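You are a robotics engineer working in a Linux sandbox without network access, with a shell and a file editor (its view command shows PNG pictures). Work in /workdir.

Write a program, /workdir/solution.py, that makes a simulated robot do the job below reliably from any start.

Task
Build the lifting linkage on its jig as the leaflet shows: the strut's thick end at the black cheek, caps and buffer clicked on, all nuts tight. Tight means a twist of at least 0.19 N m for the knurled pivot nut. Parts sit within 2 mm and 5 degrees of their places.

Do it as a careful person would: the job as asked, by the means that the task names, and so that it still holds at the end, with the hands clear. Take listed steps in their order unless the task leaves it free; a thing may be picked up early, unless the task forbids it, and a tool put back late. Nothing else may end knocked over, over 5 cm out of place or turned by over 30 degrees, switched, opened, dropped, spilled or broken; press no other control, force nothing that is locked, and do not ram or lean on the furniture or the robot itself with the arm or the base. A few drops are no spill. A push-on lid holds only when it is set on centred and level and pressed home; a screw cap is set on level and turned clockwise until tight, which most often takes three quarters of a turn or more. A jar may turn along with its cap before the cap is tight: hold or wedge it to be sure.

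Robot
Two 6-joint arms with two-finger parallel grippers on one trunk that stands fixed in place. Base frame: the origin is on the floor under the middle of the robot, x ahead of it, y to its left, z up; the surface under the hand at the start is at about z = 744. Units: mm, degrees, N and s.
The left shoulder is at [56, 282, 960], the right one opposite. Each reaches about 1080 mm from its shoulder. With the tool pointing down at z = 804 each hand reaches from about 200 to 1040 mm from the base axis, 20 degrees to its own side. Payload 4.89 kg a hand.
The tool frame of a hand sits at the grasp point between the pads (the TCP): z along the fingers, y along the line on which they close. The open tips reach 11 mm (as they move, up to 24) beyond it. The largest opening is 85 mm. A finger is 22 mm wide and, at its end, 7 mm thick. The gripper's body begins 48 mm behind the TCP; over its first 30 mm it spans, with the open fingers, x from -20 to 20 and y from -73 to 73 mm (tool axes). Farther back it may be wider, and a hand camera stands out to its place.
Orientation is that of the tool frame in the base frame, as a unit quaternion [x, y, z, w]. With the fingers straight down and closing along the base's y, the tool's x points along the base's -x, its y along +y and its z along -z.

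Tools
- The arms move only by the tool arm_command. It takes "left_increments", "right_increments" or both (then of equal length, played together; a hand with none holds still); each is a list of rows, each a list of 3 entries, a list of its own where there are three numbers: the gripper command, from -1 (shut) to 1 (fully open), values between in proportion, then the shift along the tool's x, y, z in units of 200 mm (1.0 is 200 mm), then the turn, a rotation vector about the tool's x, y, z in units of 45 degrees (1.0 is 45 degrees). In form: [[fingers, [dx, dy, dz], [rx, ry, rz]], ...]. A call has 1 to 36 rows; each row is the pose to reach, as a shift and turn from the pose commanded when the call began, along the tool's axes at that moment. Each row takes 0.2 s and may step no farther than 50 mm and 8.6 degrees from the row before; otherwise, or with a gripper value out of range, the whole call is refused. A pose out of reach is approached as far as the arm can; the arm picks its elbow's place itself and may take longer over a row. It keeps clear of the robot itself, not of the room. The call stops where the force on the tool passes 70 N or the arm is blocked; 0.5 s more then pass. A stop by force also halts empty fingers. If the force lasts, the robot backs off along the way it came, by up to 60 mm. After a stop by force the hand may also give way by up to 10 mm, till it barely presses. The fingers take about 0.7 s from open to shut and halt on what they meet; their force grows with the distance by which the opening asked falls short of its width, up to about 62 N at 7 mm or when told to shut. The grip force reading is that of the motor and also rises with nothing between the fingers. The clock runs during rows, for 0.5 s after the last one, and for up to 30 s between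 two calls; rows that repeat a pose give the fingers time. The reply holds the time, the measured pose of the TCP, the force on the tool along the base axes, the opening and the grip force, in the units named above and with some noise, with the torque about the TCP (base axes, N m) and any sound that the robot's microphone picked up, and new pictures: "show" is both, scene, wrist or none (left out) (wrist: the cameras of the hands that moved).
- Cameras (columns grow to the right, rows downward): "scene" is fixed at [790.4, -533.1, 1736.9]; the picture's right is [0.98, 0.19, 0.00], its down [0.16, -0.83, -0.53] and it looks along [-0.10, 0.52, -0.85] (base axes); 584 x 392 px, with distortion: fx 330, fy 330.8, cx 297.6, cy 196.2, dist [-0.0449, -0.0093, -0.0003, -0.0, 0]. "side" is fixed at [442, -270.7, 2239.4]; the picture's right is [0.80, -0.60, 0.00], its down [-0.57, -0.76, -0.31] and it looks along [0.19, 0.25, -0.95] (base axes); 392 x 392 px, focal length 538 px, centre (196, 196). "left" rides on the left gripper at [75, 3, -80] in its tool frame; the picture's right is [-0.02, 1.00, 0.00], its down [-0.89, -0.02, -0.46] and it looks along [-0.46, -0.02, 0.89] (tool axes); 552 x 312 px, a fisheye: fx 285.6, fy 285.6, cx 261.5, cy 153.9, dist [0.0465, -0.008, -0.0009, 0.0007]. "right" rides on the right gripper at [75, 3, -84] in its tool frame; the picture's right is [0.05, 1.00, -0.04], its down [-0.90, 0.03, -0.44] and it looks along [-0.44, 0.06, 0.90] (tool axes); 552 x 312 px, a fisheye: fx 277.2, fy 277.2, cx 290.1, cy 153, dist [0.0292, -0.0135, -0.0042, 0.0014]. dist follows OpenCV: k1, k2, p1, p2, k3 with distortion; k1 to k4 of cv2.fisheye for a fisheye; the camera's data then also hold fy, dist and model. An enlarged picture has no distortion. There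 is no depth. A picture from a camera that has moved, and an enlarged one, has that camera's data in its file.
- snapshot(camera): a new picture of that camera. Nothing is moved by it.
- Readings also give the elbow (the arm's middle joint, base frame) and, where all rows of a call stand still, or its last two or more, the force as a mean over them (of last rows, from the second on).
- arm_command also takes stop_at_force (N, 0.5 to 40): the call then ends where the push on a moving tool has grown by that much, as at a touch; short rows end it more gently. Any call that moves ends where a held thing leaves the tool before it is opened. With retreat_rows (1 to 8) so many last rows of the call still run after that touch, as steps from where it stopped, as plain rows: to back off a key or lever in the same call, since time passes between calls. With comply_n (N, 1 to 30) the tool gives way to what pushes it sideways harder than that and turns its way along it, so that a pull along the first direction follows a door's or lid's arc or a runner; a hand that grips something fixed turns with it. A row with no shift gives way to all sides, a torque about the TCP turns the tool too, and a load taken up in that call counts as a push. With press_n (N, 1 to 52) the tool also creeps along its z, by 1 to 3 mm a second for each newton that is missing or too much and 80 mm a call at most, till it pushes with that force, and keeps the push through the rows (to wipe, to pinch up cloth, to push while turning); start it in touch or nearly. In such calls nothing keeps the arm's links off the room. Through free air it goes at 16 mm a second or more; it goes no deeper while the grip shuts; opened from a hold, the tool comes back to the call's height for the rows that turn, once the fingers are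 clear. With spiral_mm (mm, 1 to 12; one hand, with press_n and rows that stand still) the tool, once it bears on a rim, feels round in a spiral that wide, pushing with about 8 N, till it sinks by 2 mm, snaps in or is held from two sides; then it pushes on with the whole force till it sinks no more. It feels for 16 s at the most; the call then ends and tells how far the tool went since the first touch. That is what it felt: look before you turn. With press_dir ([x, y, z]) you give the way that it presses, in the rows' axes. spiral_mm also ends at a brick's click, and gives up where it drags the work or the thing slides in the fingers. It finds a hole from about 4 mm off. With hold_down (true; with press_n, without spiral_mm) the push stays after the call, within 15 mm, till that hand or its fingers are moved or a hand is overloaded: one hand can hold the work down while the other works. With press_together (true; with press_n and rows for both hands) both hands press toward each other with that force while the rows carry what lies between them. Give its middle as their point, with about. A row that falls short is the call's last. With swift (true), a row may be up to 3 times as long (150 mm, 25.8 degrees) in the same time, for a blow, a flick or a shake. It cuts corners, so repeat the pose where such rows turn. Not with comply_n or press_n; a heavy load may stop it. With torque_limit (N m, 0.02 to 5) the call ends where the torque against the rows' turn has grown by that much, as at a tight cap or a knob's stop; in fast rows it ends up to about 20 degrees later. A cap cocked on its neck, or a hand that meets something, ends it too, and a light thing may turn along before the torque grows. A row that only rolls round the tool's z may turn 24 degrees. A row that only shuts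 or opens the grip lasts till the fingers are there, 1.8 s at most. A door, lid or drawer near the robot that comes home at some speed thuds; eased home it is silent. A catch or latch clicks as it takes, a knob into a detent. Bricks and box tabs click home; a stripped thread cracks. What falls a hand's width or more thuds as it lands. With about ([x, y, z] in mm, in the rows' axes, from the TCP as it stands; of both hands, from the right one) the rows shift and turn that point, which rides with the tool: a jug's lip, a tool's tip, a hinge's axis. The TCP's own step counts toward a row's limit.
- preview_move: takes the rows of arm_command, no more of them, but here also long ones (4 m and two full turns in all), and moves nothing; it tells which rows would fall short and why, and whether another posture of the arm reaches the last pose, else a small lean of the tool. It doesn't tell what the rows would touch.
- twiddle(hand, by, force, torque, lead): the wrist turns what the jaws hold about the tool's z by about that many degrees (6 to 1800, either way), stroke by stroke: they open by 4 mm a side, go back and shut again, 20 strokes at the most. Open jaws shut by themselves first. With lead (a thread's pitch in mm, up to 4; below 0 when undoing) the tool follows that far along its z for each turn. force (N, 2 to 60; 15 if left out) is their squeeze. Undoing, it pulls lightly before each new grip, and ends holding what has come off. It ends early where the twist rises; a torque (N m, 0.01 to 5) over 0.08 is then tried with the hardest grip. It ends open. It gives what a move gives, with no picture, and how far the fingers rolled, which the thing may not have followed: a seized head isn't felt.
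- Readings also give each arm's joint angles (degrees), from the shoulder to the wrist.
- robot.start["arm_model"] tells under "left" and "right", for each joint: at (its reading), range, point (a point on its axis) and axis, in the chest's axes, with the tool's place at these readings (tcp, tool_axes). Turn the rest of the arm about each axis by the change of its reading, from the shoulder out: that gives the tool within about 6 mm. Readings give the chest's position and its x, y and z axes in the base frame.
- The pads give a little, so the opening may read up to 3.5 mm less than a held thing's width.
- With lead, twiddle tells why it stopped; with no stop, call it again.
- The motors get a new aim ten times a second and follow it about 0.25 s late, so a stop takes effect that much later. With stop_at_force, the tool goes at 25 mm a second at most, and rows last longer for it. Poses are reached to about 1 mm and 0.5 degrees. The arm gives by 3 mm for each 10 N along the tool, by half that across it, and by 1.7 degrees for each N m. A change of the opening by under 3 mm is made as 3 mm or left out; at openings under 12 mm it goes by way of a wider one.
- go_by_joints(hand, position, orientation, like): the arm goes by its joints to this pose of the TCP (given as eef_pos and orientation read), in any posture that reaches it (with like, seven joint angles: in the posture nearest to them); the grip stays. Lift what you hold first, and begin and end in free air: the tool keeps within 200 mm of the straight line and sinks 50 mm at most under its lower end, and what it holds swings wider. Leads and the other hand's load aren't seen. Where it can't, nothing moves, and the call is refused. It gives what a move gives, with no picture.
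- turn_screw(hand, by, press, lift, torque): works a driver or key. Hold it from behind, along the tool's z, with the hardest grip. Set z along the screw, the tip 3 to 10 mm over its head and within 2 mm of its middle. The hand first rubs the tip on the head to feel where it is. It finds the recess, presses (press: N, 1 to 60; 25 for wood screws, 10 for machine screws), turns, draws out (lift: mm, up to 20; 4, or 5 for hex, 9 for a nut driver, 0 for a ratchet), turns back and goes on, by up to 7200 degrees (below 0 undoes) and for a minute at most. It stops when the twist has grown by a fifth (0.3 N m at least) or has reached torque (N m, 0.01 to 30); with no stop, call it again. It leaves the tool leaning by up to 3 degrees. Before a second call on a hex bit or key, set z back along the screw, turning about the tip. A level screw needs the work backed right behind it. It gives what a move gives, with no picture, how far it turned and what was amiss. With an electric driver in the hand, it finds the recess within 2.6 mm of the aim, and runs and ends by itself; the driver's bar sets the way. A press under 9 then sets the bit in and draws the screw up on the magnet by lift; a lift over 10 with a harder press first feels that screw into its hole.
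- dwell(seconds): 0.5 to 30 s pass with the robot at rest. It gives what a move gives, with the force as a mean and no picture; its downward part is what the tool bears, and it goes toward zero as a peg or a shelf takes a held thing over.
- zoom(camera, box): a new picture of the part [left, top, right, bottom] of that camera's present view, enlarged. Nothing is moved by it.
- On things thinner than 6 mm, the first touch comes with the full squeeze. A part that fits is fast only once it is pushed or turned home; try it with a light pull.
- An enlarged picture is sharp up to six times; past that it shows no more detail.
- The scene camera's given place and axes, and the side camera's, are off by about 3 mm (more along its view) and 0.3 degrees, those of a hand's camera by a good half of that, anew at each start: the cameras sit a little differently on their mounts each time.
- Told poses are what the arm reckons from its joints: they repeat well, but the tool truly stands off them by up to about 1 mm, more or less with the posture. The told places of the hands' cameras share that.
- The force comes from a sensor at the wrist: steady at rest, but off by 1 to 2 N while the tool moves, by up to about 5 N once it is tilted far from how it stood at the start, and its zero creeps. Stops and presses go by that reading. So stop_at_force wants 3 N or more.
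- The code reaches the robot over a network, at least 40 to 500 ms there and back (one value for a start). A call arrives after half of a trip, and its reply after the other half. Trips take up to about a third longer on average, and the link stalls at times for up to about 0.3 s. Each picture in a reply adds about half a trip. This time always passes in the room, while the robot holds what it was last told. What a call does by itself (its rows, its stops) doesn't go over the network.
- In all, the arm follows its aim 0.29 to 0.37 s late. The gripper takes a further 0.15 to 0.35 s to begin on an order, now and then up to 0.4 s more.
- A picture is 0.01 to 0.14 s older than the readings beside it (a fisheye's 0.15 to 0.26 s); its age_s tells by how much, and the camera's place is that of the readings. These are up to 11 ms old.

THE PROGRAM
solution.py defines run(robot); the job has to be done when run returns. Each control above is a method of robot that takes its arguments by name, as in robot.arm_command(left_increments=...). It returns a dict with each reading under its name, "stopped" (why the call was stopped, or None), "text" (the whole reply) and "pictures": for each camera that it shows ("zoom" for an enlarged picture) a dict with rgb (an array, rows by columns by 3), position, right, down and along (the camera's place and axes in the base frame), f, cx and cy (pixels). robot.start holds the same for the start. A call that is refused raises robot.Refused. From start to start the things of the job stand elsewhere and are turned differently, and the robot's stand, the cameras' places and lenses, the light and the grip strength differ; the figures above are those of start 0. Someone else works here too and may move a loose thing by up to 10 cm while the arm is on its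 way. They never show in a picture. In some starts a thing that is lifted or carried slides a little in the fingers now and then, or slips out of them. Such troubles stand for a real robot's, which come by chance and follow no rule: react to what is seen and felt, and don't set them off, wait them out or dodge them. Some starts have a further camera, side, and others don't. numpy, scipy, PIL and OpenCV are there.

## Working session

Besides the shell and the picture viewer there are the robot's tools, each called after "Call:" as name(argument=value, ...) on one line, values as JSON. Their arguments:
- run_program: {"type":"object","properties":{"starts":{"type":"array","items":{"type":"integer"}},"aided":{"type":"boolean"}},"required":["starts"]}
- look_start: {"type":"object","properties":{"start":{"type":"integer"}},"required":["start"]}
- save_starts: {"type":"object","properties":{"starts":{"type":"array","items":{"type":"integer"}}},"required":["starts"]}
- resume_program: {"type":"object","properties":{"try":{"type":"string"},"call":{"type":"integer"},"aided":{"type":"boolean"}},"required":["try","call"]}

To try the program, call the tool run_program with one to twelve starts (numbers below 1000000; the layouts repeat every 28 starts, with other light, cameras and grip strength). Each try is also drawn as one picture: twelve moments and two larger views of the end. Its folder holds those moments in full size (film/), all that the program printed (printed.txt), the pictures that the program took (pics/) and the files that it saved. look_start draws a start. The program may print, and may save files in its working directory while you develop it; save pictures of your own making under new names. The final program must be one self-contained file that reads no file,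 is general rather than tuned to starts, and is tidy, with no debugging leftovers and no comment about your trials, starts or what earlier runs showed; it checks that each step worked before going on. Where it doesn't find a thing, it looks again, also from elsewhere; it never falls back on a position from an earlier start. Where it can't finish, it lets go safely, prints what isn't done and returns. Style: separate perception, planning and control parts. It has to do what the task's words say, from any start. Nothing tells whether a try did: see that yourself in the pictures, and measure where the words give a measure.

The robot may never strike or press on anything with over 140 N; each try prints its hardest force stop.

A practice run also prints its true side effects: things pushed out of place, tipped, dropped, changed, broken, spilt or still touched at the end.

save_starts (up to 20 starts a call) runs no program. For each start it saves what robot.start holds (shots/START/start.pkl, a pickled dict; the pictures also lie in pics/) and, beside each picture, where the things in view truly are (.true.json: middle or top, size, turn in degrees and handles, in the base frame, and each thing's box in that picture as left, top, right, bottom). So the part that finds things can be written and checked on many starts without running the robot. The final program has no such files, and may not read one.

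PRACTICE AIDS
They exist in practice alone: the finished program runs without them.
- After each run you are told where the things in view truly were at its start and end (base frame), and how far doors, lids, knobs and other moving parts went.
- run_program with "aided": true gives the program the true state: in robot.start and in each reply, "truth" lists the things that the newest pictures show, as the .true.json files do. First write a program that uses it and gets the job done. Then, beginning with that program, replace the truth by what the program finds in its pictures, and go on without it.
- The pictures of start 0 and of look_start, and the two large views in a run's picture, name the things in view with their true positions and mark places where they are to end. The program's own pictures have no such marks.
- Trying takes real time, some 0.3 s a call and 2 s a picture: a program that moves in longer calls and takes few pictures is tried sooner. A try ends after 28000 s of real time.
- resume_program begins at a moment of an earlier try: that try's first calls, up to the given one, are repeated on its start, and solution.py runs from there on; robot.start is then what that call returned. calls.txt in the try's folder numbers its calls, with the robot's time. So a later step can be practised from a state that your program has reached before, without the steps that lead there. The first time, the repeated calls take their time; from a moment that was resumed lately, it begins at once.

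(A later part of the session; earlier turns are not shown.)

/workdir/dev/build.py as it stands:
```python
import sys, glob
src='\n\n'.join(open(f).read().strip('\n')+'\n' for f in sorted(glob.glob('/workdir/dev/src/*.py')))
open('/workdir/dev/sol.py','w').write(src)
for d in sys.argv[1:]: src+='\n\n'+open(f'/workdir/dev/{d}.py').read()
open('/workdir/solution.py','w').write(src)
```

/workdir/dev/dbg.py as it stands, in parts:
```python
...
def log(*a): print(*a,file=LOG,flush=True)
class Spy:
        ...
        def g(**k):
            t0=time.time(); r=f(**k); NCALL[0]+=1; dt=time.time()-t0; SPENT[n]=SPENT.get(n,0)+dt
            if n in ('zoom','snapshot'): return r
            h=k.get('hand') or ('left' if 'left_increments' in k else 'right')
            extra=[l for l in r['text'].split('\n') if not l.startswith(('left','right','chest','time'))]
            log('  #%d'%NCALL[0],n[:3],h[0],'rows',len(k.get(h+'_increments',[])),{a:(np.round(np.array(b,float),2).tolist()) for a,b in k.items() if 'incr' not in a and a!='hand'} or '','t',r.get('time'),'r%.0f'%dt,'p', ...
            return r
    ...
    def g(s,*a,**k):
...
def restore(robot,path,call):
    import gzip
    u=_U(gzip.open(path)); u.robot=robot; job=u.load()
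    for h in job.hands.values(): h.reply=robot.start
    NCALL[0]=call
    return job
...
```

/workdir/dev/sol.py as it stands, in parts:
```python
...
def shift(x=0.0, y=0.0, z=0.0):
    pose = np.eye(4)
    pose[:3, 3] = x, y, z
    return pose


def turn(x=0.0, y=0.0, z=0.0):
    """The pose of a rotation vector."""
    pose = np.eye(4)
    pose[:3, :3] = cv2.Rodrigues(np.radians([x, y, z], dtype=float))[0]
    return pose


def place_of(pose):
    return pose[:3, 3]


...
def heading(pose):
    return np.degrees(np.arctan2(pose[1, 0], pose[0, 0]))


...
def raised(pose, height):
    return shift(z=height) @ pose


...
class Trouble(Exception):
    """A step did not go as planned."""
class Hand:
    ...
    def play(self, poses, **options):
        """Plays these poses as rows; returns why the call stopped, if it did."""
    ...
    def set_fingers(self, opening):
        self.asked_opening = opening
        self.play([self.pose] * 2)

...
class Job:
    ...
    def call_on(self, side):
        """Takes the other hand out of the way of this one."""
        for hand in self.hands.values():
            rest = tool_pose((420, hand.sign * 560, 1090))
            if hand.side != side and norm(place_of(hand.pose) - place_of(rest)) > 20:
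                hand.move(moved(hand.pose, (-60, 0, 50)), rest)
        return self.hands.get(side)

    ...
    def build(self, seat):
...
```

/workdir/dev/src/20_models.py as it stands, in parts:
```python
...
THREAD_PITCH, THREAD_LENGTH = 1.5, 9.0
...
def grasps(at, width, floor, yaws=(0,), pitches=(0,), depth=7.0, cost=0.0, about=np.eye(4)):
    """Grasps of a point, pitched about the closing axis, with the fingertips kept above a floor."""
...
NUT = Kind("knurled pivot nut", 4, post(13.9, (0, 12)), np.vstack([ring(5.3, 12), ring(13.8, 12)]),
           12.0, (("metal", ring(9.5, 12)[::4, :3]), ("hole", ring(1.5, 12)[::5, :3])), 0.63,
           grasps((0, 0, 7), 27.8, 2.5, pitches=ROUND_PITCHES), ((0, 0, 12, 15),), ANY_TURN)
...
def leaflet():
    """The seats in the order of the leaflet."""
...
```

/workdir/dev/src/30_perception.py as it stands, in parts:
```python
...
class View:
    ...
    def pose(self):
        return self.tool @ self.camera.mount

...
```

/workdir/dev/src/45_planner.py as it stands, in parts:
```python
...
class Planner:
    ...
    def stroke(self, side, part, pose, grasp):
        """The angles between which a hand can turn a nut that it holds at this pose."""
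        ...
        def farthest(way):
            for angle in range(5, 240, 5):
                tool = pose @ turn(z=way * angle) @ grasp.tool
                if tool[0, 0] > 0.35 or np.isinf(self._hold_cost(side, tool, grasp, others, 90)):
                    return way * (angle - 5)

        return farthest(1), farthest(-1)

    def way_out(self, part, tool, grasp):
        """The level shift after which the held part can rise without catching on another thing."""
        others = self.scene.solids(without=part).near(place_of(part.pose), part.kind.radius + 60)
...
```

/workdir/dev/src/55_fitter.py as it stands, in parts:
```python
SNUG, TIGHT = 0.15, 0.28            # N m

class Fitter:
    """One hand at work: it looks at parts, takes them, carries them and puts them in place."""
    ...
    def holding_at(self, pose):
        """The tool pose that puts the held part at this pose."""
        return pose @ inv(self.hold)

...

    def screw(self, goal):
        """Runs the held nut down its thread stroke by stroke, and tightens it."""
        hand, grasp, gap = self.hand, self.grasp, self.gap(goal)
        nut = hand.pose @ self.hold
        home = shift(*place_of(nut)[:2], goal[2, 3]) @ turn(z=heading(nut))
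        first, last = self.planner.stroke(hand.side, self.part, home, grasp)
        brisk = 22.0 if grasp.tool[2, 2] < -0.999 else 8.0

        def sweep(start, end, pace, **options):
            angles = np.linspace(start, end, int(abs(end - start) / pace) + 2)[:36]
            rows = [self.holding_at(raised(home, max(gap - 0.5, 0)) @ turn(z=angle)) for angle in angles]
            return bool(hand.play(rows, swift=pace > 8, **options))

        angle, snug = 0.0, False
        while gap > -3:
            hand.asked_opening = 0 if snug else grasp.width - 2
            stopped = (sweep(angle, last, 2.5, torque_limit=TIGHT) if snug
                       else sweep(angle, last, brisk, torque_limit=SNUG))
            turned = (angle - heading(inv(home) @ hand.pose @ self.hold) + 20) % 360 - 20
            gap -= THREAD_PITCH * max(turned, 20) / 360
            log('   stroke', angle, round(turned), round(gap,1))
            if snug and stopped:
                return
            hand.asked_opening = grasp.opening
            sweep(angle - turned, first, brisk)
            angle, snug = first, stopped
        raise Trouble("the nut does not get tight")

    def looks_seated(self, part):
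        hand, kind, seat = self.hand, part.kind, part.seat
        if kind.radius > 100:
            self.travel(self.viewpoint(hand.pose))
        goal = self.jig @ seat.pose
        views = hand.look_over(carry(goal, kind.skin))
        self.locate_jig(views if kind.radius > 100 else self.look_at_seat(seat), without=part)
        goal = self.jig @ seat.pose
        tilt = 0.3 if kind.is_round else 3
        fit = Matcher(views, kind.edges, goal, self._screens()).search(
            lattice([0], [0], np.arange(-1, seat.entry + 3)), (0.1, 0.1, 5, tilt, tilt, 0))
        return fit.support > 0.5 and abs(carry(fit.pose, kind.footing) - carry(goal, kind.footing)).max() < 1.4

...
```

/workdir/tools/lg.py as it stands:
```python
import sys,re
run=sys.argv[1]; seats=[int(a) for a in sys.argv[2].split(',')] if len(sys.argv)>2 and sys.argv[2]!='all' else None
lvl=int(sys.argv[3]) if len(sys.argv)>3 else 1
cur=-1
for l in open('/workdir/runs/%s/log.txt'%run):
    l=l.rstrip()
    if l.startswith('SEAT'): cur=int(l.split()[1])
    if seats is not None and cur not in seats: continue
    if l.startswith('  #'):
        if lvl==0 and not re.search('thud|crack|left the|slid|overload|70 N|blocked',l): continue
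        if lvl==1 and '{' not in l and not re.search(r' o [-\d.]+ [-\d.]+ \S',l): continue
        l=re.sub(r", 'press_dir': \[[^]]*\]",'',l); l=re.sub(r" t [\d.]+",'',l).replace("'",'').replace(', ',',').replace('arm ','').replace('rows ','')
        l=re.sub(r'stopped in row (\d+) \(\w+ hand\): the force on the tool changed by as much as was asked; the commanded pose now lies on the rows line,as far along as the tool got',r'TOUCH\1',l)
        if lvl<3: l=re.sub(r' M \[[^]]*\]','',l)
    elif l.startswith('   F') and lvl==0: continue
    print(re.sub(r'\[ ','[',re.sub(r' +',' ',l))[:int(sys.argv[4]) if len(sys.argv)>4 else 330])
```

```bash
cd /workdir; python3 - <<'E'
p='dev/src/55_fitter.py'; s=open(p).read()
a=s.index('    def screw(self, goal):'); b=s.index('    def looks_seated')
s=s[:a]+'''    def screw(self, goal):
        """Runs the held nut down its thread with a light grip, and tightens it with a hard one."""
        hand, grasp, gap = self.hand, self.grasp, self.gap(goal)
        nut = hand.pose @ self.hold
        home = shift(*place_of(nut)[:2], goal[2, 3]) @ turn(z=heading(nut))
        first, last = self.planner.stroke(hand.side, self.part, home, grasp)
        brisk = 22.0 if grasp.tool[2, 2] < -0.999 else 8.0

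        def sweep(end, pace, **options):
            start = heading(inv(home) @ hand.pose @ self.hold)
            angles = np.linspace(start, end, int(abs(end - start) / pace) + 2)[:36]
            rows = [self.holding_at(raised(home, max(gap - 0.5, 0)) @ turn(z=angle)) for angle in angles]
            stopped = hand.play(rows, swift=pace > 8, **options)
            return stopped, start - heading(inv(home) @ hand.pose @ self.hold)

        snug = False
        while gap > -3:
            hand.asked_opening = 0 if snug else grasp.width - 2
            stopped, turned = sweep(last, 2.5 if snug else brisk, torque_limit=TIGHT)
            gap -= THREAD_PITCH * max(turned, 20) / 360
            log('   stroke', round(turned), round(gap,1), first, last)
            if snug and stopped:
                return
            twist = hand.twist
            hand.asked_opening = grasp.opening
            sweep(first, brisk)
            snug = stopped or twist - hand.twist > SNUG
        raise Trouble("the nut does not get tight")

'''+s[b:]
s=s.replace("SNUG, TIGHT = 0.15, 0.28 ","SNUG, TIGHT = 0.1, 0.3   ")
open(p,'w').write(s)
p='dev/src/45_planner.py'; s=open(p).read()
s=s.replace('''            for angle in range(5, 240, 5):''','''            for angle in range(5, 180, 5):''').replace('''                    return way * (angle - 5)

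        return farthest(1), farthest(-1)''','''                    break
            return way * (angle - 5)

        first, last = farthest(1), farthest(-1)
        excess = max(first - last - 176, 0) / 2
        return first - excess, last + excess''')
open(p,'w').write(s)
E
cat > dev/drv.py <<'E'
def go(robot):
    job=restore(robot,'/workdir/runs/014_start2/state14.pkl',390)
    job.todo=leaflet()[14:]
    def stop(*a): raise RuntimeError
    Job.recover=stop
    scr=Fitter.screw
    def screw(s,goal):
        scr(s,goal)
        h=s.hand; log('probe')
        c=place_of(h.pose@s.hold)
        for k in range(7):
            h.play([shift(*c)@turn(z=-1.5)@shift(*-c)@h.pose]*2); log('   yaw %.2f'%heading(h.pose@s.hold))
            if h.twist>0.42: break
    Fitter.screw=screw
    allg=list(NUT.grasps)
    while job.todo:
        NUT.grasps[:]=allg
        if len(job.todo)==3: NUT.grasps[:]=[g for g in allg if g.tool[2,2]>-0.98]
        if len(job.todo)==2: NUT.grasps[:]=[g for g in allg if g.tool[2,2]>-0.93]
        job.build(job.todo[0]); job.todo.pop(0)
    job.call_on(None)
E
python3 dev/build.py dbg drv
```

```text
(no output)
```

Call:
resume_program(try="014_start2", call=390)

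```text
start 2: the program ran to its end; ended at 949 s after 58 calls; force stops 0; side effects: the hand isn't clear of lk column top; picture: runs/015_start2/film.png
truly, at the start (base frame, mm): pinned column cheek middle [700.0, 305.0, 772.0], turned -76.0 degrees; outer column cheek middle [715.0, -375.0, 759.0], turned 48.0 degrees; flanged bush middle [467.0, 59.0, 756.0], turned 70.0 degrees; flanged bush middle [538.0, -384.0, 756.0], turned -7.0 degrees; pinned head cheek middle [777.0, -263.0, 772.0], turned -114.0 degrees; outer head cheek middle [781.0, 429.0, 759.0], turned -25.0 degrees; flanged bush middle [621.0, -483.0, 756.0], turned 147.0 degrees; flanged bush middle [617.0, -343.0, 756.0], turned 34.0 degrees; gas strut middle [494.0, -136.0, 764.0], turned -91.0 degrees; linkage bar middle [534.0, 204.0, 755.0], turned -95.0 degrees; linkage bar middle [584.0, 147.0, 755.0], turned -93.0 degrees; eye cap middle [583.0, 393.0, 748.0], turned 114.0 degrees; knurled pivot nut middle [541.0, -275.0, 750.0], turned 109.0 degrees; knurled pivot nut middle [669.0, 461.0, 750.0], turned -25.0 degrees; eye cap middle [592.0, -233.0, 748.0], turned -110.0 degrees; knurled pivot nut middle [498.0, -465.0, 750.0], turned 133.0 degrees
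truly, at the end (base frame, mm): pinned column cheek middle [727.0, 157.0, 782.0], turned -93.0 degrees; outer column cheek middle [727.0, 158.0, 791.0], turned 87.0 degrees; flanged bush middle [769.0, 155.0, 774.0], turned 68.0 degrees; flanged bush middle [685.0, 160.0, 774.0], turned -25.0 degrees; pinned head cheek middle [714.0, -123.0, 782.0], turned -93.0 degrees; outer head cheek middle [713.0, -123.0, 791.0], turned -93.0 degrees; flanged bush middle [756.0, -125.0, 774.0], turned 129.0 degrees; flanged bush middle [672.0, -120.0, 774.0], turned 47.0 degrees; gas strut middle [721.0, 17.0, 773.0], turned -88.0 degrees; linkage bar middle [763.0, 15.0, 776.0], turned -93.0 degrees; linkage bar middle [679.0, 20.0, 776.0], turned -93.0 degrees; eye cap middle [716.0, 140.0, 782.0], turned 21.0 degrees; knurled pivot nut middle [541.0, -275.0, 750.0], turned 109.0 degrees; knurled pivot nut middle [769.0, 155.0, 801.0], turned -56.0 degrees; eye cap middle [725.0, -105.0, 782.0], turned -142.0 degrees; knurled pivot nut middle [498.0, -465.0, 750.0], turned 133.0 degrees
```

```bash
cd /workdir; python3 tools/lg.py 015_start2 14 3 190 | tail -n +15 | grep -v "o 3[45]\.\| gap" | head -70
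```

```text
 #403 l 4 r1 p [770.4,155.8,839.2] F [0.3,0.2,0.2] M [-0.04,0.04,0.0] o 28.1 54.5
 #404 l 3 {stop_at_force: 8.0} r4 p [769.6,155.6,830.3] F [0.4,0.1,0.7] M [-0.04,0.09,0.0] o 28.1 55.2 stopped in row 3 (left hand): the force on the tool changed by as much as was asked; th
 #405 l 5 {swift: 1.0,torque_limit: 0.3} r9 p [769.6,155.3,829.9] F [-2.3,2.5,1.1] M [-0.11,0.06,0.02] o 28.1 21.7
 stroke 86 8.3 90.5 -85.5
 #407 l 10 {swift: 1.0,torque_limit: 0.3} r8 p [769.5,155.8,829.0] F [0.7,1.1,-0.5] M [-0.14,0.11,-0.03] o 28.1 16.3 stopped in row 7 (left hand): the torque grew by the amount asked; the co
 stroke 86 7.9 90.5 -85.5
 #409 l 36 {swift: 0.0,torque_limit: 0.3} r35 p [768.6,155.4,828.9] F [0.2,-0.2,0.0] M [0.05,0.04,0.01] o 27.7 54.6
 stroke 86 7.5 90.5 -85.5
 #411 l 10 {swift: 1.0,torque_limit: 0.3} r11 p [770.0,155.1,828.3] F [-2.6,2.2,0.9] M [0.04,0.04,0.02] o 27.7 16.3
 stroke 177 6.8 90.5 -85.5
 #413 l 10 {swift: 1.0,torque_limit: 0.3} r11 p [769.7,155.2,827.9] F [1.0,2.8,0.0] M [0.01,0.1,0.01] o 27.7 16.2
 stroke 176 6.1 90.5 -85.5
 #415 l 10 {swift: 1.0,torque_limit: 0.3} r10 p [769.4,155.0,826.5] F [0.0,3.1,0.2] M [-0.04,-0.03,0.02] o 28.1 16.2
 stroke 177 5.3 90.5 -85.5
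 #416 l 10 {swift: 1.0} r5 p [768.4,154.8,827.4] F [0.2,-0.3,0.2] M [0.03,0.02,0.0] o 33.9 0.0
 #417 l 10 {swift: 1.0,torque_limit: 0.3} r10 p [769.9,154.9,826.1] F [-3.5,2.6,0.9] M [-0.07,0.01,0.01] o 27.7 16.0
 stroke 176 4.6 90.5 -85.5
 #419 l 10 {swift: 1.0,torque_limit: 0.3} r12 p [769.8,155.2,825.6] F [-2.1,2.2,0.0] M [0.1,0.08,0.01] o 27.7 16.3
 stroke 176 3.9 90.5 -85.5
 #421 l 9 {swift: 1.0,torque_limit: 0.3} r10 p [769.9,155.1,825.0] F [0.0,3.0,0.0] M [-0.06,0.07,0.01] o 27.7 16.5
 stroke 176 3.1 90.5 -85.5
 #423 l 10 {swift: 1.0,torque_limit: 0.3} r11 p [769.6,155.2,823.4] F [0.6,3.4,-0.1] M [-0.05,0.08,0.03] o 28.1 16.3
 stroke 176 2.4 90.5 -85.5
 #425 l 10 {swift: 1.0,torque_limit: 0.3} r10 p [769.8,155.3,822.9] F [0.6,2.3,0.0] M [0.0,0.11,0.03] o 28.1 16.1
 stroke 176 1.7 90.5 -85.5
 #427 l 10 {swift: 1.0,torque_limit: 0.3} r14 p [769.9,155.1,823.0] F [-1.0,2.7,0.7] M [-0.07,-0.01,0.02] o 28.1 16.4
 stroke 176 0.9 90.5 -85.5
 #429 l 10 {swift: 1.0,torque_limit: 0.3} r10 p [769.6,154.7,821.8] F [-0.5,2.4,-0.4] M [0.04,0.07,0.02] o 27.7 16.2
 stroke 176 0.2 90.5 -85.5
 #431 l 10 {swift: 1.0,torque_limit: 0.3} r10 p [769.6,154.8,821.5] F [-0.5,2.8,0.5] M [0.04,0.12,0.09] o 28.1 16.1
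 stroke 176 -0.5 90.5 -85.5
 #433 l 9 {swift: 1.0,torque_limit: 0.3} r7 p [769.4,156.0,822.1] F [-0.2,1.0,0.0] M [-0.06,0.08,-0.01] o 27.7 16.9 stopped in row 4 (left hand): the torque grew by the amount asked; the com
 stroke 28 -0.7 90.5 -85.5
 #435 l 36 {swift: 0.0,torque_limit: 0.3} r36 p [769.5,155.2,821.5] F [1.1,-0.2,0.0] M [-0.08,0.08,1.07] o 27.7 54.5
 stroke 85 -1.0 90.5 -85.5
 #437 l 36 {swift: 0.0,torque_limit: 0.3} r33 p [770.0,155.1,822.3] F [1.5,-3.7,-0.1] M [-0.13,0.02,1.15] o 27.7 54.7
 stroke 85 -1.4 90.5 -85.5
 #439 l 36 {swift: 0.0,torque_limit: 0.3} r31 p [769.7,155.0,821.4] F [3.7,-3.9,0.0] M [-0.22,0.0,1.16] o 27.7 54.4
 stroke 85 -1.7 90.5 -85.5
 #441 l 36 {swift: 0.0,torque_limit: 0.3} r31 p [769.7,154.8,821.7] F [1.0,-0.2,0.1] M [-0.09,0.06,1.14] o 27.7 54.4
 stroke 85 -2.1 90.5 -85.5
 #443 l 36 {swift: 0.0,torque_limit: 0.3} r31 p [769.6,154.9,821.6] F [3.7,-3.7,-0.5] M [-0.07,0.02,1.11] o 27.7 54.8
 stroke 85 -2.4 90.5 -85.5
 #445 l 36 {swift: 0.0,torque_limit: 0.3} r35 p [770.0,155.0,821.8] F [0.8,-0.6,-0.1] M [-0.05,0.03,1.07] o 27.7 54.6
 stroke 85 -2.8 90.5 -85.5
 #447 l 36 {swift: 0.0,torque_limit: 0.3} r32 p [769.8,155.1,821.7] F [3.3,-0.9,0.4] M [-0.24,0.03,0.98] o 27.3 55.0
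 stroke 85 -3.1 90.5 -85.5
TROUBLE Trouble ('the nut does not get tight',)
Traceback (most recent call last):
 File "solution.py", line 1546, in carry
 elif not (fitter.insert(leg, seat) and fitter.looks_seated(part)):
 ~~~~~~~~~~~~~^^^^^^^^^^^
 File "solution.py", line 1381, in insert
 self.screw(goal)
 ~~~~~~~~~~^^^^^^
 File "solution.py", line 1696, in screw
 scr(s,goal)
 ~~~^^^^^^^^
 File "solution.py", line 1413, in screw
 raise Trouble("the nut does not get tight")
<run_path>.Trouble: the nut does not get tight

During handling of the above exception, another exception occurred:

Traceback (most recent call last):
 File "solution.py", line 1684, in run
 try: go(Spy(robot))
 ~~^^^^^^^^^^^^
 File "solution.py", line 1708, in go
 job.build(job.todo[0]); job.todo.pop(0)
```

```bash
cd /workdir; grep -c heard runs/015_start2/log.txt; python3 - <<'E'
p='dev/src/55_fitter.py'; s=open(p).read()
a=s.index('    def screw(self, goal):'); b=s.index('    def looks_seated')
s=s[:a]+'''    def screw(self, goal):
        """Runs the held nut down its thread with a light grip, and tightens it with a hard one."""
        hand, grasp, gap = self.hand, self.grasp, self.gap(goal)
        nut = hand.pose @ self.hold
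        home = shift(*place_of(nut)[:2], goal[2, 3]) @ turn(z=heading(nut))
        first, last = self.planner.stroke(hand.side, self.part, home, grasp)
        pace = 22.0 if grasp.tool[2, 2] < -0.999 else 12.0

        def angle():
            return heading(inv(home) @ hand.pose @ self.hold)

        def sweep(end):
            angles = np.linspace(angle(), end, int(abs(end - angle()) / pace) + 2)[1:]
            hand.play([self.holding_at(raised(home, max(gap - 0.5, 0)) @ turn(z=a)) for a in angles], swift=True)

        while gap > -3:
            gap -= THREAD_PITCH * max(angle() - last, 20) / 360
            sweep(last)
            twist = hand.twist
            hand.set_fingers(grasp.opening)
            snug = twist - hand.twist > SNUG
            log('   stroke', round(gap,1), first, last, twist, hand.twist)
            sweep(first)
            idle = hand.twist
            hand.set_fingers(0 if snug else grasp.width - 2)
            for _ in range(15) if snug else ():
                sweep(angle() - 2.5)
                if hand.twist - idle > TIGHT:
                    return
            hand.asked_opening = grasp.width - 2
        raise Trouble("the nut does not get tight")

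'''+s[b:]
s=s.replace("SNUG, TIGHT = 0.1, 0.3   ","SNUG, TIGHT = 0.08, 0.3  ")
open(p,'w').write(s)
E
python3 dev/build.py dbg drv
```

```text
0
```

Call:
resume_program(try="014_start2", call=390)

```text
start 2: the program ran to its end; ended at 1503 s after 306 calls; force stops 0; side effects: lk nut4 is still touched; lk nut4 was turned back after it was tightened; picture: runs/016_start2/film.png
truly, at the start (base frame, mm): pinned column cheek middle [700.0, 305.0, 772.0], turned -76.0 degrees; outer column cheek middle [715.0, -375.0, 759.0], turned 48.0 degrees; flanged bush middle [467.0, 59.0, 756.0], turned 70.0 degrees; flanged bush middle [538.0, -384.0, 756.0], turned -7.0 degrees; pinned head cheek middle [777.0, -263.0, 772.0], turned -114.0 degrees; outer head cheek middle [781.0, 429.0, 759.0], turned -25.0 degrees; flanged bush middle [621.0, -483.0, 756.0], turned 147.0 degrees; flanged bush middle [617.0, -343.0, 756.0], turned 34.0 degrees; gas strut middle [494.0, -136.0, 764.0], turned -91.0 degrees; linkage bar middle [534.0, 204.0, 755.0], turned -95.0 degrees; linkage bar middle [584.0, 147.0, 755.0], turned -93.0 degrees; eye cap middle [583.0, 393.0, 748.0], turned 114.0 degrees; knurled pivot nut middle [541.0, -275.0, 750.0], turned 109.0 degrees; knurled pivot nut middle [669.0, 461.0, 750.0], turned -25.0 degrees; eye cap middle [592.0, -233.0, 748.0], turned -110.0 degrees; knurled pivot nut middle [498.0, -465.0, 750.0], turned 133.0 degrees
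truly, at the end (base frame, mm): pinned column cheek middle [727.0, 157.0, 782.0], turned -93.0 degrees; outer column cheek middle [727.0, 157.0, 791.0], turned 87.0 degrees; pinned head cheek middle [715.0, -123.0, 782.0], turned -93.0 degrees; outer head cheek middle [715.0, -123.0, 791.0], turned -93.0 degrees; gas strut middle [721.0, 17.0, 773.0], turned -88.0 degrees; linkage bar middle [764.0, 15.0, 776.0], turned -93.0 degrees; linkage bar middle [679.0, 19.0, 776.0], turned -93.0 degrees; eye cap middle [716.0, 139.0, 782.0], turned 21.0 degrees; knurled pivot nut middle [757.0, -125.0, 801.0], turned 96.0 degrees; knurled pivot nut middle [769.0, 155.0, 801.0], turned -40.0 degrees; knurled pivot nut middle [685.0, 159.0, 801.0], turned 136.0 degrees; knurled pivot nut middle [673.0, -121.0, 802.0], turned 31.0 degrees; strut rest middle [494.0, -136.0, 754.0], turned -91.0 degrees; cheek rest middle [724.0, -352.0, 749.0], turned -90.0 degrees; leaflet middle [967.0, 119.0, 882.0], turned -75.0 degrees
```

```bash
cd /workdir; python3 tools/lg.py 016_start2 all 0 170 | grep -v " gap\| yaw" | awk '/ stroke/{printf "%s/%s ",$2,$5; f=$3" "$4; next}{print f; f=""; print}' | grep -v '^$' | head -30; python3 tools/lg.py 016_start2 14 3 130 | tail -22
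```

```text
SEAT 14 knurled pivot nut on the rear column pin call 390 cpu 0 {} t= 756.1
 LEG left knurled pivot nut last cost 2.2 w 28 [669. 461. 744.] [0. 0. 0.] -> [768.6 155. 795.1] [-0. 0. -2.]
8.4/0.03 7.7/0.01 7.0/0.02 6.2/0.01 5.5/0.01 4.8/0.02 4.0/0.01 3.3/0.0 2.6/0.01 1.8/0.02 1.1/0.01 0.4/0.02 -0.4/0.27 90.5 -85.5
probe
SEAT 15 knurled pivot nut on the front column pin call 464 cpu 2 {'arm_command': 354, 'zoom': 6} t= 910.2
 LEG right knurled pivot nut last cost 8.4 w 28 [497. -465. 743.] [-0. -16. 0.] -> [684.6 158.7 795.1] [3. -16. 13.]
9.3/0.01 8.6/0.06 7.8/0.03 7.1/0.05 6.4/0.04 5.6/0.08 4.9/0.06 4.2/0.01 3.4/0.04 2.7/0.06 2.0/0.04 1.2/0.06 0.5/0.18 85.5 -90.5
probe
SEAT 16 knurled pivot nut on the rear head pin call 537 cpu 4 {'arm_command': 854, 'zoom': 13} t= 1106.1
 LEG right knurled pivot nut last cost 13.4 w 28 [541. -275. 743.] [-0. -24. 0.] -> [756.5 -124.7 795.1] [-1. -24. -2.]
9.0/0.05 8.3/0.06 7.5/0.06 6.8/0.07 6.1/0.04 5.3/0.07 4.6/0.01 3.9/0.04 3.1/0.06 2.4/0.05 1.7/0.1 0.9/-0.02 0.2/0.07 -0.5/0.32 93.0 -83.0
probe
SEAT 17 knurled pivot nut on the front head pin call 613 cpu 5 {'arm_command': 1394, 'zoom': 19} t= 1310.4
 LEG right knurled pivot nut last cost 2.1 w 28 [718. -516. 743.] [-0. 0. 0.] -> [672.6 -121.1 795.1] [-0. 0. -2.]
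8.5/0.02 7.7/0.01 7.0/0.01 6.3/0.01 5.5/0.0 4.8/-0.01 4.1/0.01 3.3/0.01 2.6/0.01 1.9/0.0 1.1/0.01 0.4/0.0 -0.3/0.0 -1.1/0.0 -1.8/-0.01 -2.5/0.04 -3.3/0.01 90.5 -85.5
TROUBLE Trouble ('the nut does not get tight',)
Traceback (most recent call last):
 File "solution.py", line 1549, in carry
 elif not (fitter.insert(leg, seat) and fitter.looks_seated(part)):
 ~~~~~~~~~~~~~^^^^^^^^^^^
 File "solution.py", line 1381, in insert
 self.screw(goal)
 ~~~~~~~~~~^^^^^^
 File "solution.py", line 1699, in screw
 scr(s,goal)
 ~~~^^^^^^^^
 File "solution.py", line 1416, in screw
 raise Trouble("the nut does not get tight")
<run_path>.Trouble: the nut does not get tight
During handling of the above exception, another exception occurred:
 #448 l 2 r5 p [769.7,154.2,822.4] F [0.7,-0.1,-0.1] M [0.0,0.09,0.0] o 34.7 0.1
 stroke 1.1 90.5 -85.5 0.01 0.0
 #449 l 8 {swift: 1.0} r1 p [768.9,155.6,822.3] F [0.4,0.0,-0.3] M [-0.01,0.05,0.0] o 34.7 0.1
 #450 l 2 r5 p [769.1,155.5,822.7] F [0.2,0.1,0.0] M [-0.03,0.02,-0.01] o 27.7 16.0
 #451 l 8 {swift: 1.0} r15 p [769.5,154.4,822.0] F [0.0,-0.4,0.2] M [0.01,-0.05,0.02] o 27.7 15.8
 #452 l 2 r6 p [769.5,154.4,822.0] F [0.0,-0.3,0.0] M [0.03,0.0,0.0] o 34.7 0.1
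 stroke 0.4 90.5 -85.5 0.02 0.0
 #453 l 8 {swift: 1.0} r1 p [768.6,155.2,822.1] F [0.3,0.2,0.0] M [-0.03,0.05,0.0] o 34.7 0.0
 #454 l 2 r4 p [769.0,155.2,822.3] F [0.6,0.4,0.4] M [-0.07,0.05,0.0] o 28.1 16.5
 #455 l 8 {swift: 1.0} r14 p [769.7,154.5,821.9] F [-0.3,0.4,0.5] M [-0.13,0.13,0.27] o 28.1 18.1
 #456 l 2 r5 p [770.0,154.5,822.0] F [0.5,0.3,0.0] M [-0.05,0.07,-0.01] o 35.1 0.1
 stroke -0.4 90.5 -85.5 0.27 -0.01
 #457 l 8 {swift: 1.0} r1 p [768.9,155.2,822.0] F [-0.2,-0.1,-0.2] M [0.0,-0.03,-0.01] o 35.1 0.1
 #458 l 2 r5 p [769.2,155.3,822.2] F [1.0,-0.1,0.4] M [0.01,-0.08,-0.01] o 27.7 55.1
 #459 l 1 {swift: 1.0} r6 p [769.2,155.2,822.2] F [4.2,-1.3,-0.2] M [-0.04,0.04,0.64] o 27.7 54.6
probe
 #460 l 2 r8 p [769.2,155.3,822.2] F [3.8,-0.8,0.3] M [-0.02,-0.02,0.66] o 27.7 54.9
 yaw 85.51
 #461 l 2 r5 p [768.2,155.2,822.3] F [0.6,-0.5,0.3] M [0.06,0.08,-0.01] o 34.3 0.1
 #462 l 5 r1 p [768.0,155.3,856.8] F [0.4,-0.1,-0.5] M [0.0,0.05,-0.02] o 34.3 0.0
 F6 locate_jig sup 0.56 n 255 [0.14 0.14 0. ] [0. 0. -0.06]
 F7 looks_seated sup 0.59 n 69 [-0.03 0.01 -0.59] [-0.03 -0.06 0. ]
```

```bash
cd /workdir; python3 tools/lg.py 016_start2 17 3 150 | grep -v File | tail -n +12| awk 'NR<12 || NR>50' | head -60
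```

```text
 #623 r 19 r4 p [673.4,-119.4,866.2] F [0.0,-1.4,-0.9] M [0.23,0.02,-0.01] o 27.7 54.3
 F28 check_hold sup 0.68 n 74 [-0.01 0.04 -0. ] [-0.05 -0.05 -0. ]
 F29 locate_jig sup 0.62 n 253 [-0.57 0.05 0. ] [-0. 0. 0.01]
 #626 r 4 r1 p [671.3,-119.6,838.7] F [-0.4,-0.8,0.0] M [0.13,-0.03,0.0] o 27.7 54.5
 #627 r 3 r1 p [672.3,-119.7,838.9] F [-0.3,-0.6,-0.3] M [0.1,-0.02,-0.01] o 27.7 55.5
 gap 17.83
 #628 r 3 {stop_at_force: 8.0} r3 p [672.0,-120.5,829.9] F [-2.7,-2.9,2.7] M [0.33,-0.1,0.03] o 27.7 55.3
 gap 8.83
 gap 8.83
 gap 8.83
 gap 8.83
 #660 r 2 r4 p [672.2,-125.6,825.1] F [-0.7,-0.2,-1.3] M [0.03,-0.05,-0.01] o 27.7 16.2
 #661 r 9 {swift: 1.0} r15 p [672.2,-116.7,824.3] F [-2.4,9.4,1.3] M [0.4,0.06,0.01] o 27.7 16.1
 #662 r 2 r7 p [672.2,-116.6,824.4] F [-1.0,-1.4,0.0] M [0.2,-0.11,0.0] o 34.7 0.1
 stroke 2.6 90.5 -85.5 0.01 0.0
 #663 r 8 {swift: 1.0} r5 p [672.9,-125.5,822.1] F [0.2,-1.5,-0.8] M [0.21,0.06,-0.01] o 34.7 0.1
 #664 r 2 r6 p [672.4,-125.6,822.2] F [-0.1,-1.1,-0.7] M [0.17,0.03,0.0] o 28.1 16.5
 #665 r 8 {swift: 1.0} r14 p [672.5,-116.2,821.5] F [-1.3,12.5,-0.4] M [0.33,0.11,0.0] o 28.1 16.0
 #666 r 2 r7 p [672.5,-116.1,821.5] F [-0.3,-0.8,-0.9] M [0.12,-0.01,-0.02] o 34.3 0.0
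 stroke 1.9 90.5 -85.5 0.0 -0.02
 #667 r 9 {swift: 1.0} r6 p [672.7,-126.0,823.5] F [-0.8,-0.4,-1.3] M [0.08,-0.08,0.0] o 34.3 0.0
 #668 r 2 r6 p [672.3,-125.8,823.6] F [-1.3,-0.2,-1.0] M [0.04,-0.12,0.0] o 28.1 16.2
 #669 r 8 {swift: 1.0} r13 p [672.2,-115.9,822.6] F [-0.3,11.6,1.1] M [0.44,0.25,0.01] o 27.7 15.8
 #670 r 2 r8 p [672.3,-115.9,822.7] F [0.3,-1.3,-0.7] M [0.19,0.07,-0.01] o 34.7 0.1
 stroke 1.1 90.5 -85.5 0.01 -0.01
 #671 r 8 {swift: 1.0} r6 p [672.9,-126.8,820.0] F [-0.8,-0.6,0.0] M [0.11,-0.08,0.0] o 34.7 0.0
 #672 r 2 r5 p [672.4,-126.8,820.3] F [-1.0,-0.6,0.7] M [0.09,0.14,-0.01] o 28.1 16.4
 #673 r 9 {swift: 1.0} r15 p [672.3,-115.2,819.8] F [-1.4,13.9,-1.1] M [0.36,0.01,0.0] o 28.1 16.2
 #674 r 2 r9 p [672.3,-115.1,819.8] F [-1.1,-1.3,-0.8] M [0.18,-0.14,-0.02] o 34.3 0.0
 stroke 0.4 90.5 -85.5 0.0 -0.02
 #675 r 8 {swift: 1.0} r6 p [672.7,-127.7,822.5] F [-0.1,-1.3,-0.6] M [0.19,0.01,-0.01] o 34.3 0.1
 #676 r 2 r5 p [672.3,-127.2,822.8] F [-3.6,-1.2,0.1] M [0.16,0.02,-0.01] o 28.1 16.2
 #677 r 8 {swift: 1.0} r18 p [672.2,-116.0,821.9] F [-2.3,11.6,1.2] M [0.37,0.17,0.0] o 27.7 16.0
 #678 r 2 r7 p [672.3,-115.9,822.0] F [-0.7,-1.0,-0.6] M [0.15,-0.08,-0.02] o 34.7 0.1
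 stroke -0.3 90.5 -85.5 0.0 -0.02
 #679 r 8 {swift: 1.0} r6 p [673.2,-126.4,819.8] F [-0.7,-1.1,-0.3] M [0.17,-0.09,-0.02] o 34.7 0.0
 #680 r 2 r5 p [672.4,-125.7,819.8] F [-4.6,-1.5,0.8] M [0.16,-0.11,0.0] o 28.1 16.2
 #681 r 8 {swift: 1.0} r16 p [672.6,-115.9,819.3] F [-1.6,13.7,-5.0] M [0.32,0.08,0.0] o 27.7 16.1
 #682 r 2 r10 p [672.6,-115.8,819.2] F [-0.2,-0.8,-0.6] M [0.12,-0.01,-0.02] o 34.7 0.0
 stroke -1.1 90.5 -85.5 0.0 -0.02
 #683 r 9 {swift: 1.0} r6 p [672.8,-126.8,823.0] F [-0.5,-0.6,0.5] M [0.08,-0.05,-0.01] o 34.7 0.0
 #684 r 2 r6 p [672.3,-126.7,823.1] F [-4.5,-1.2,0.5] M [0.14,-0.08,0.01] o 27.7 16.0
 #685 r 8 {swift: 1.0} r15 p [672.5,-116.4,822.3] F [-2.9,11.4,0.7] M [0.43,0.12,-0.01] o 27.7 15.6
 #686 r 2 r6 p [672.5,-116.3,822.4] F [-1.1,-1.2,-0.6] M [0.18,-0.14,-0.02] o 34.7 0.1
 stroke -1.8 90.5 -85.5 -0.01 -0.02
 #687 r 8 {swift: 1.0} r5 p [673.0,-126.2,819.7] F [-0.6,-1.1,-0.1] M [0.18,-0.05,-0.01] o 34.7 0.0
 #688 r 2 r5 p [672.4,-125.9,819.8] F [-1.1,-0.4,-0.1] M [0.07,-0.09,-0.01] o 28.1 16.5
 #689 r 8 {swift: 1.0} r15 p [672.5,-115.9,819.3] F [-1.3,12.0,-4.2] M [0.46,0.1,0.04] o 28.1 16.2
 #690 r 2 r13 p [672.5,-115.7,819.3] F [-0.9,-1.3,0.4] M [0.17,-0.09,-0.01] o 34.7 0.1
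 stroke -2.5 90.5 -85.5 0.04 -0.01
 #691 r 9 {swift: 1.0} r6 p [672.9,-126.4,822.9] F [0.2,-0.6,0.1] M [0.12,0.07,0.0] o 34.7 0.0
 #692 r 2 r6 p [672.2,-126.6,823.1] F [0.0,-0.7,0.2] M [0.12,0.06,-0.02] o 27.7 16.5
 #693 r 9 {swift: 1.0} r14 p [672.3,-116.0,822.1] F [-1.5,11.4,0.9] M [0.45,0.2,0.01] o 27.7 16.0
 #694 r 2 r7 p [672.4,-115.9,822.2] F [-0.3,-1.7,-0.5] M [0.24,-0.01,-0.01] o 34.7 0.1
 stroke -3.3 90.5 -85.5 0.01 -0.01
 #695 r 8 {swift: 1.0} r5 p [673.1,-126.7,820.3] F [-0.7,-0.8,-0.4] M [0.13,-0.07,0.0] o 34.7 0.1
 #696 r 2 r6 p [672.4,-126.2,820.2] F [-4.6,-1.2,-0.3] M [0.12,-0.08,0.0] o 27.7 16.9
TROUBLE Trouble ('the nut does not get tight',)
Traceback (most recent call last):
```

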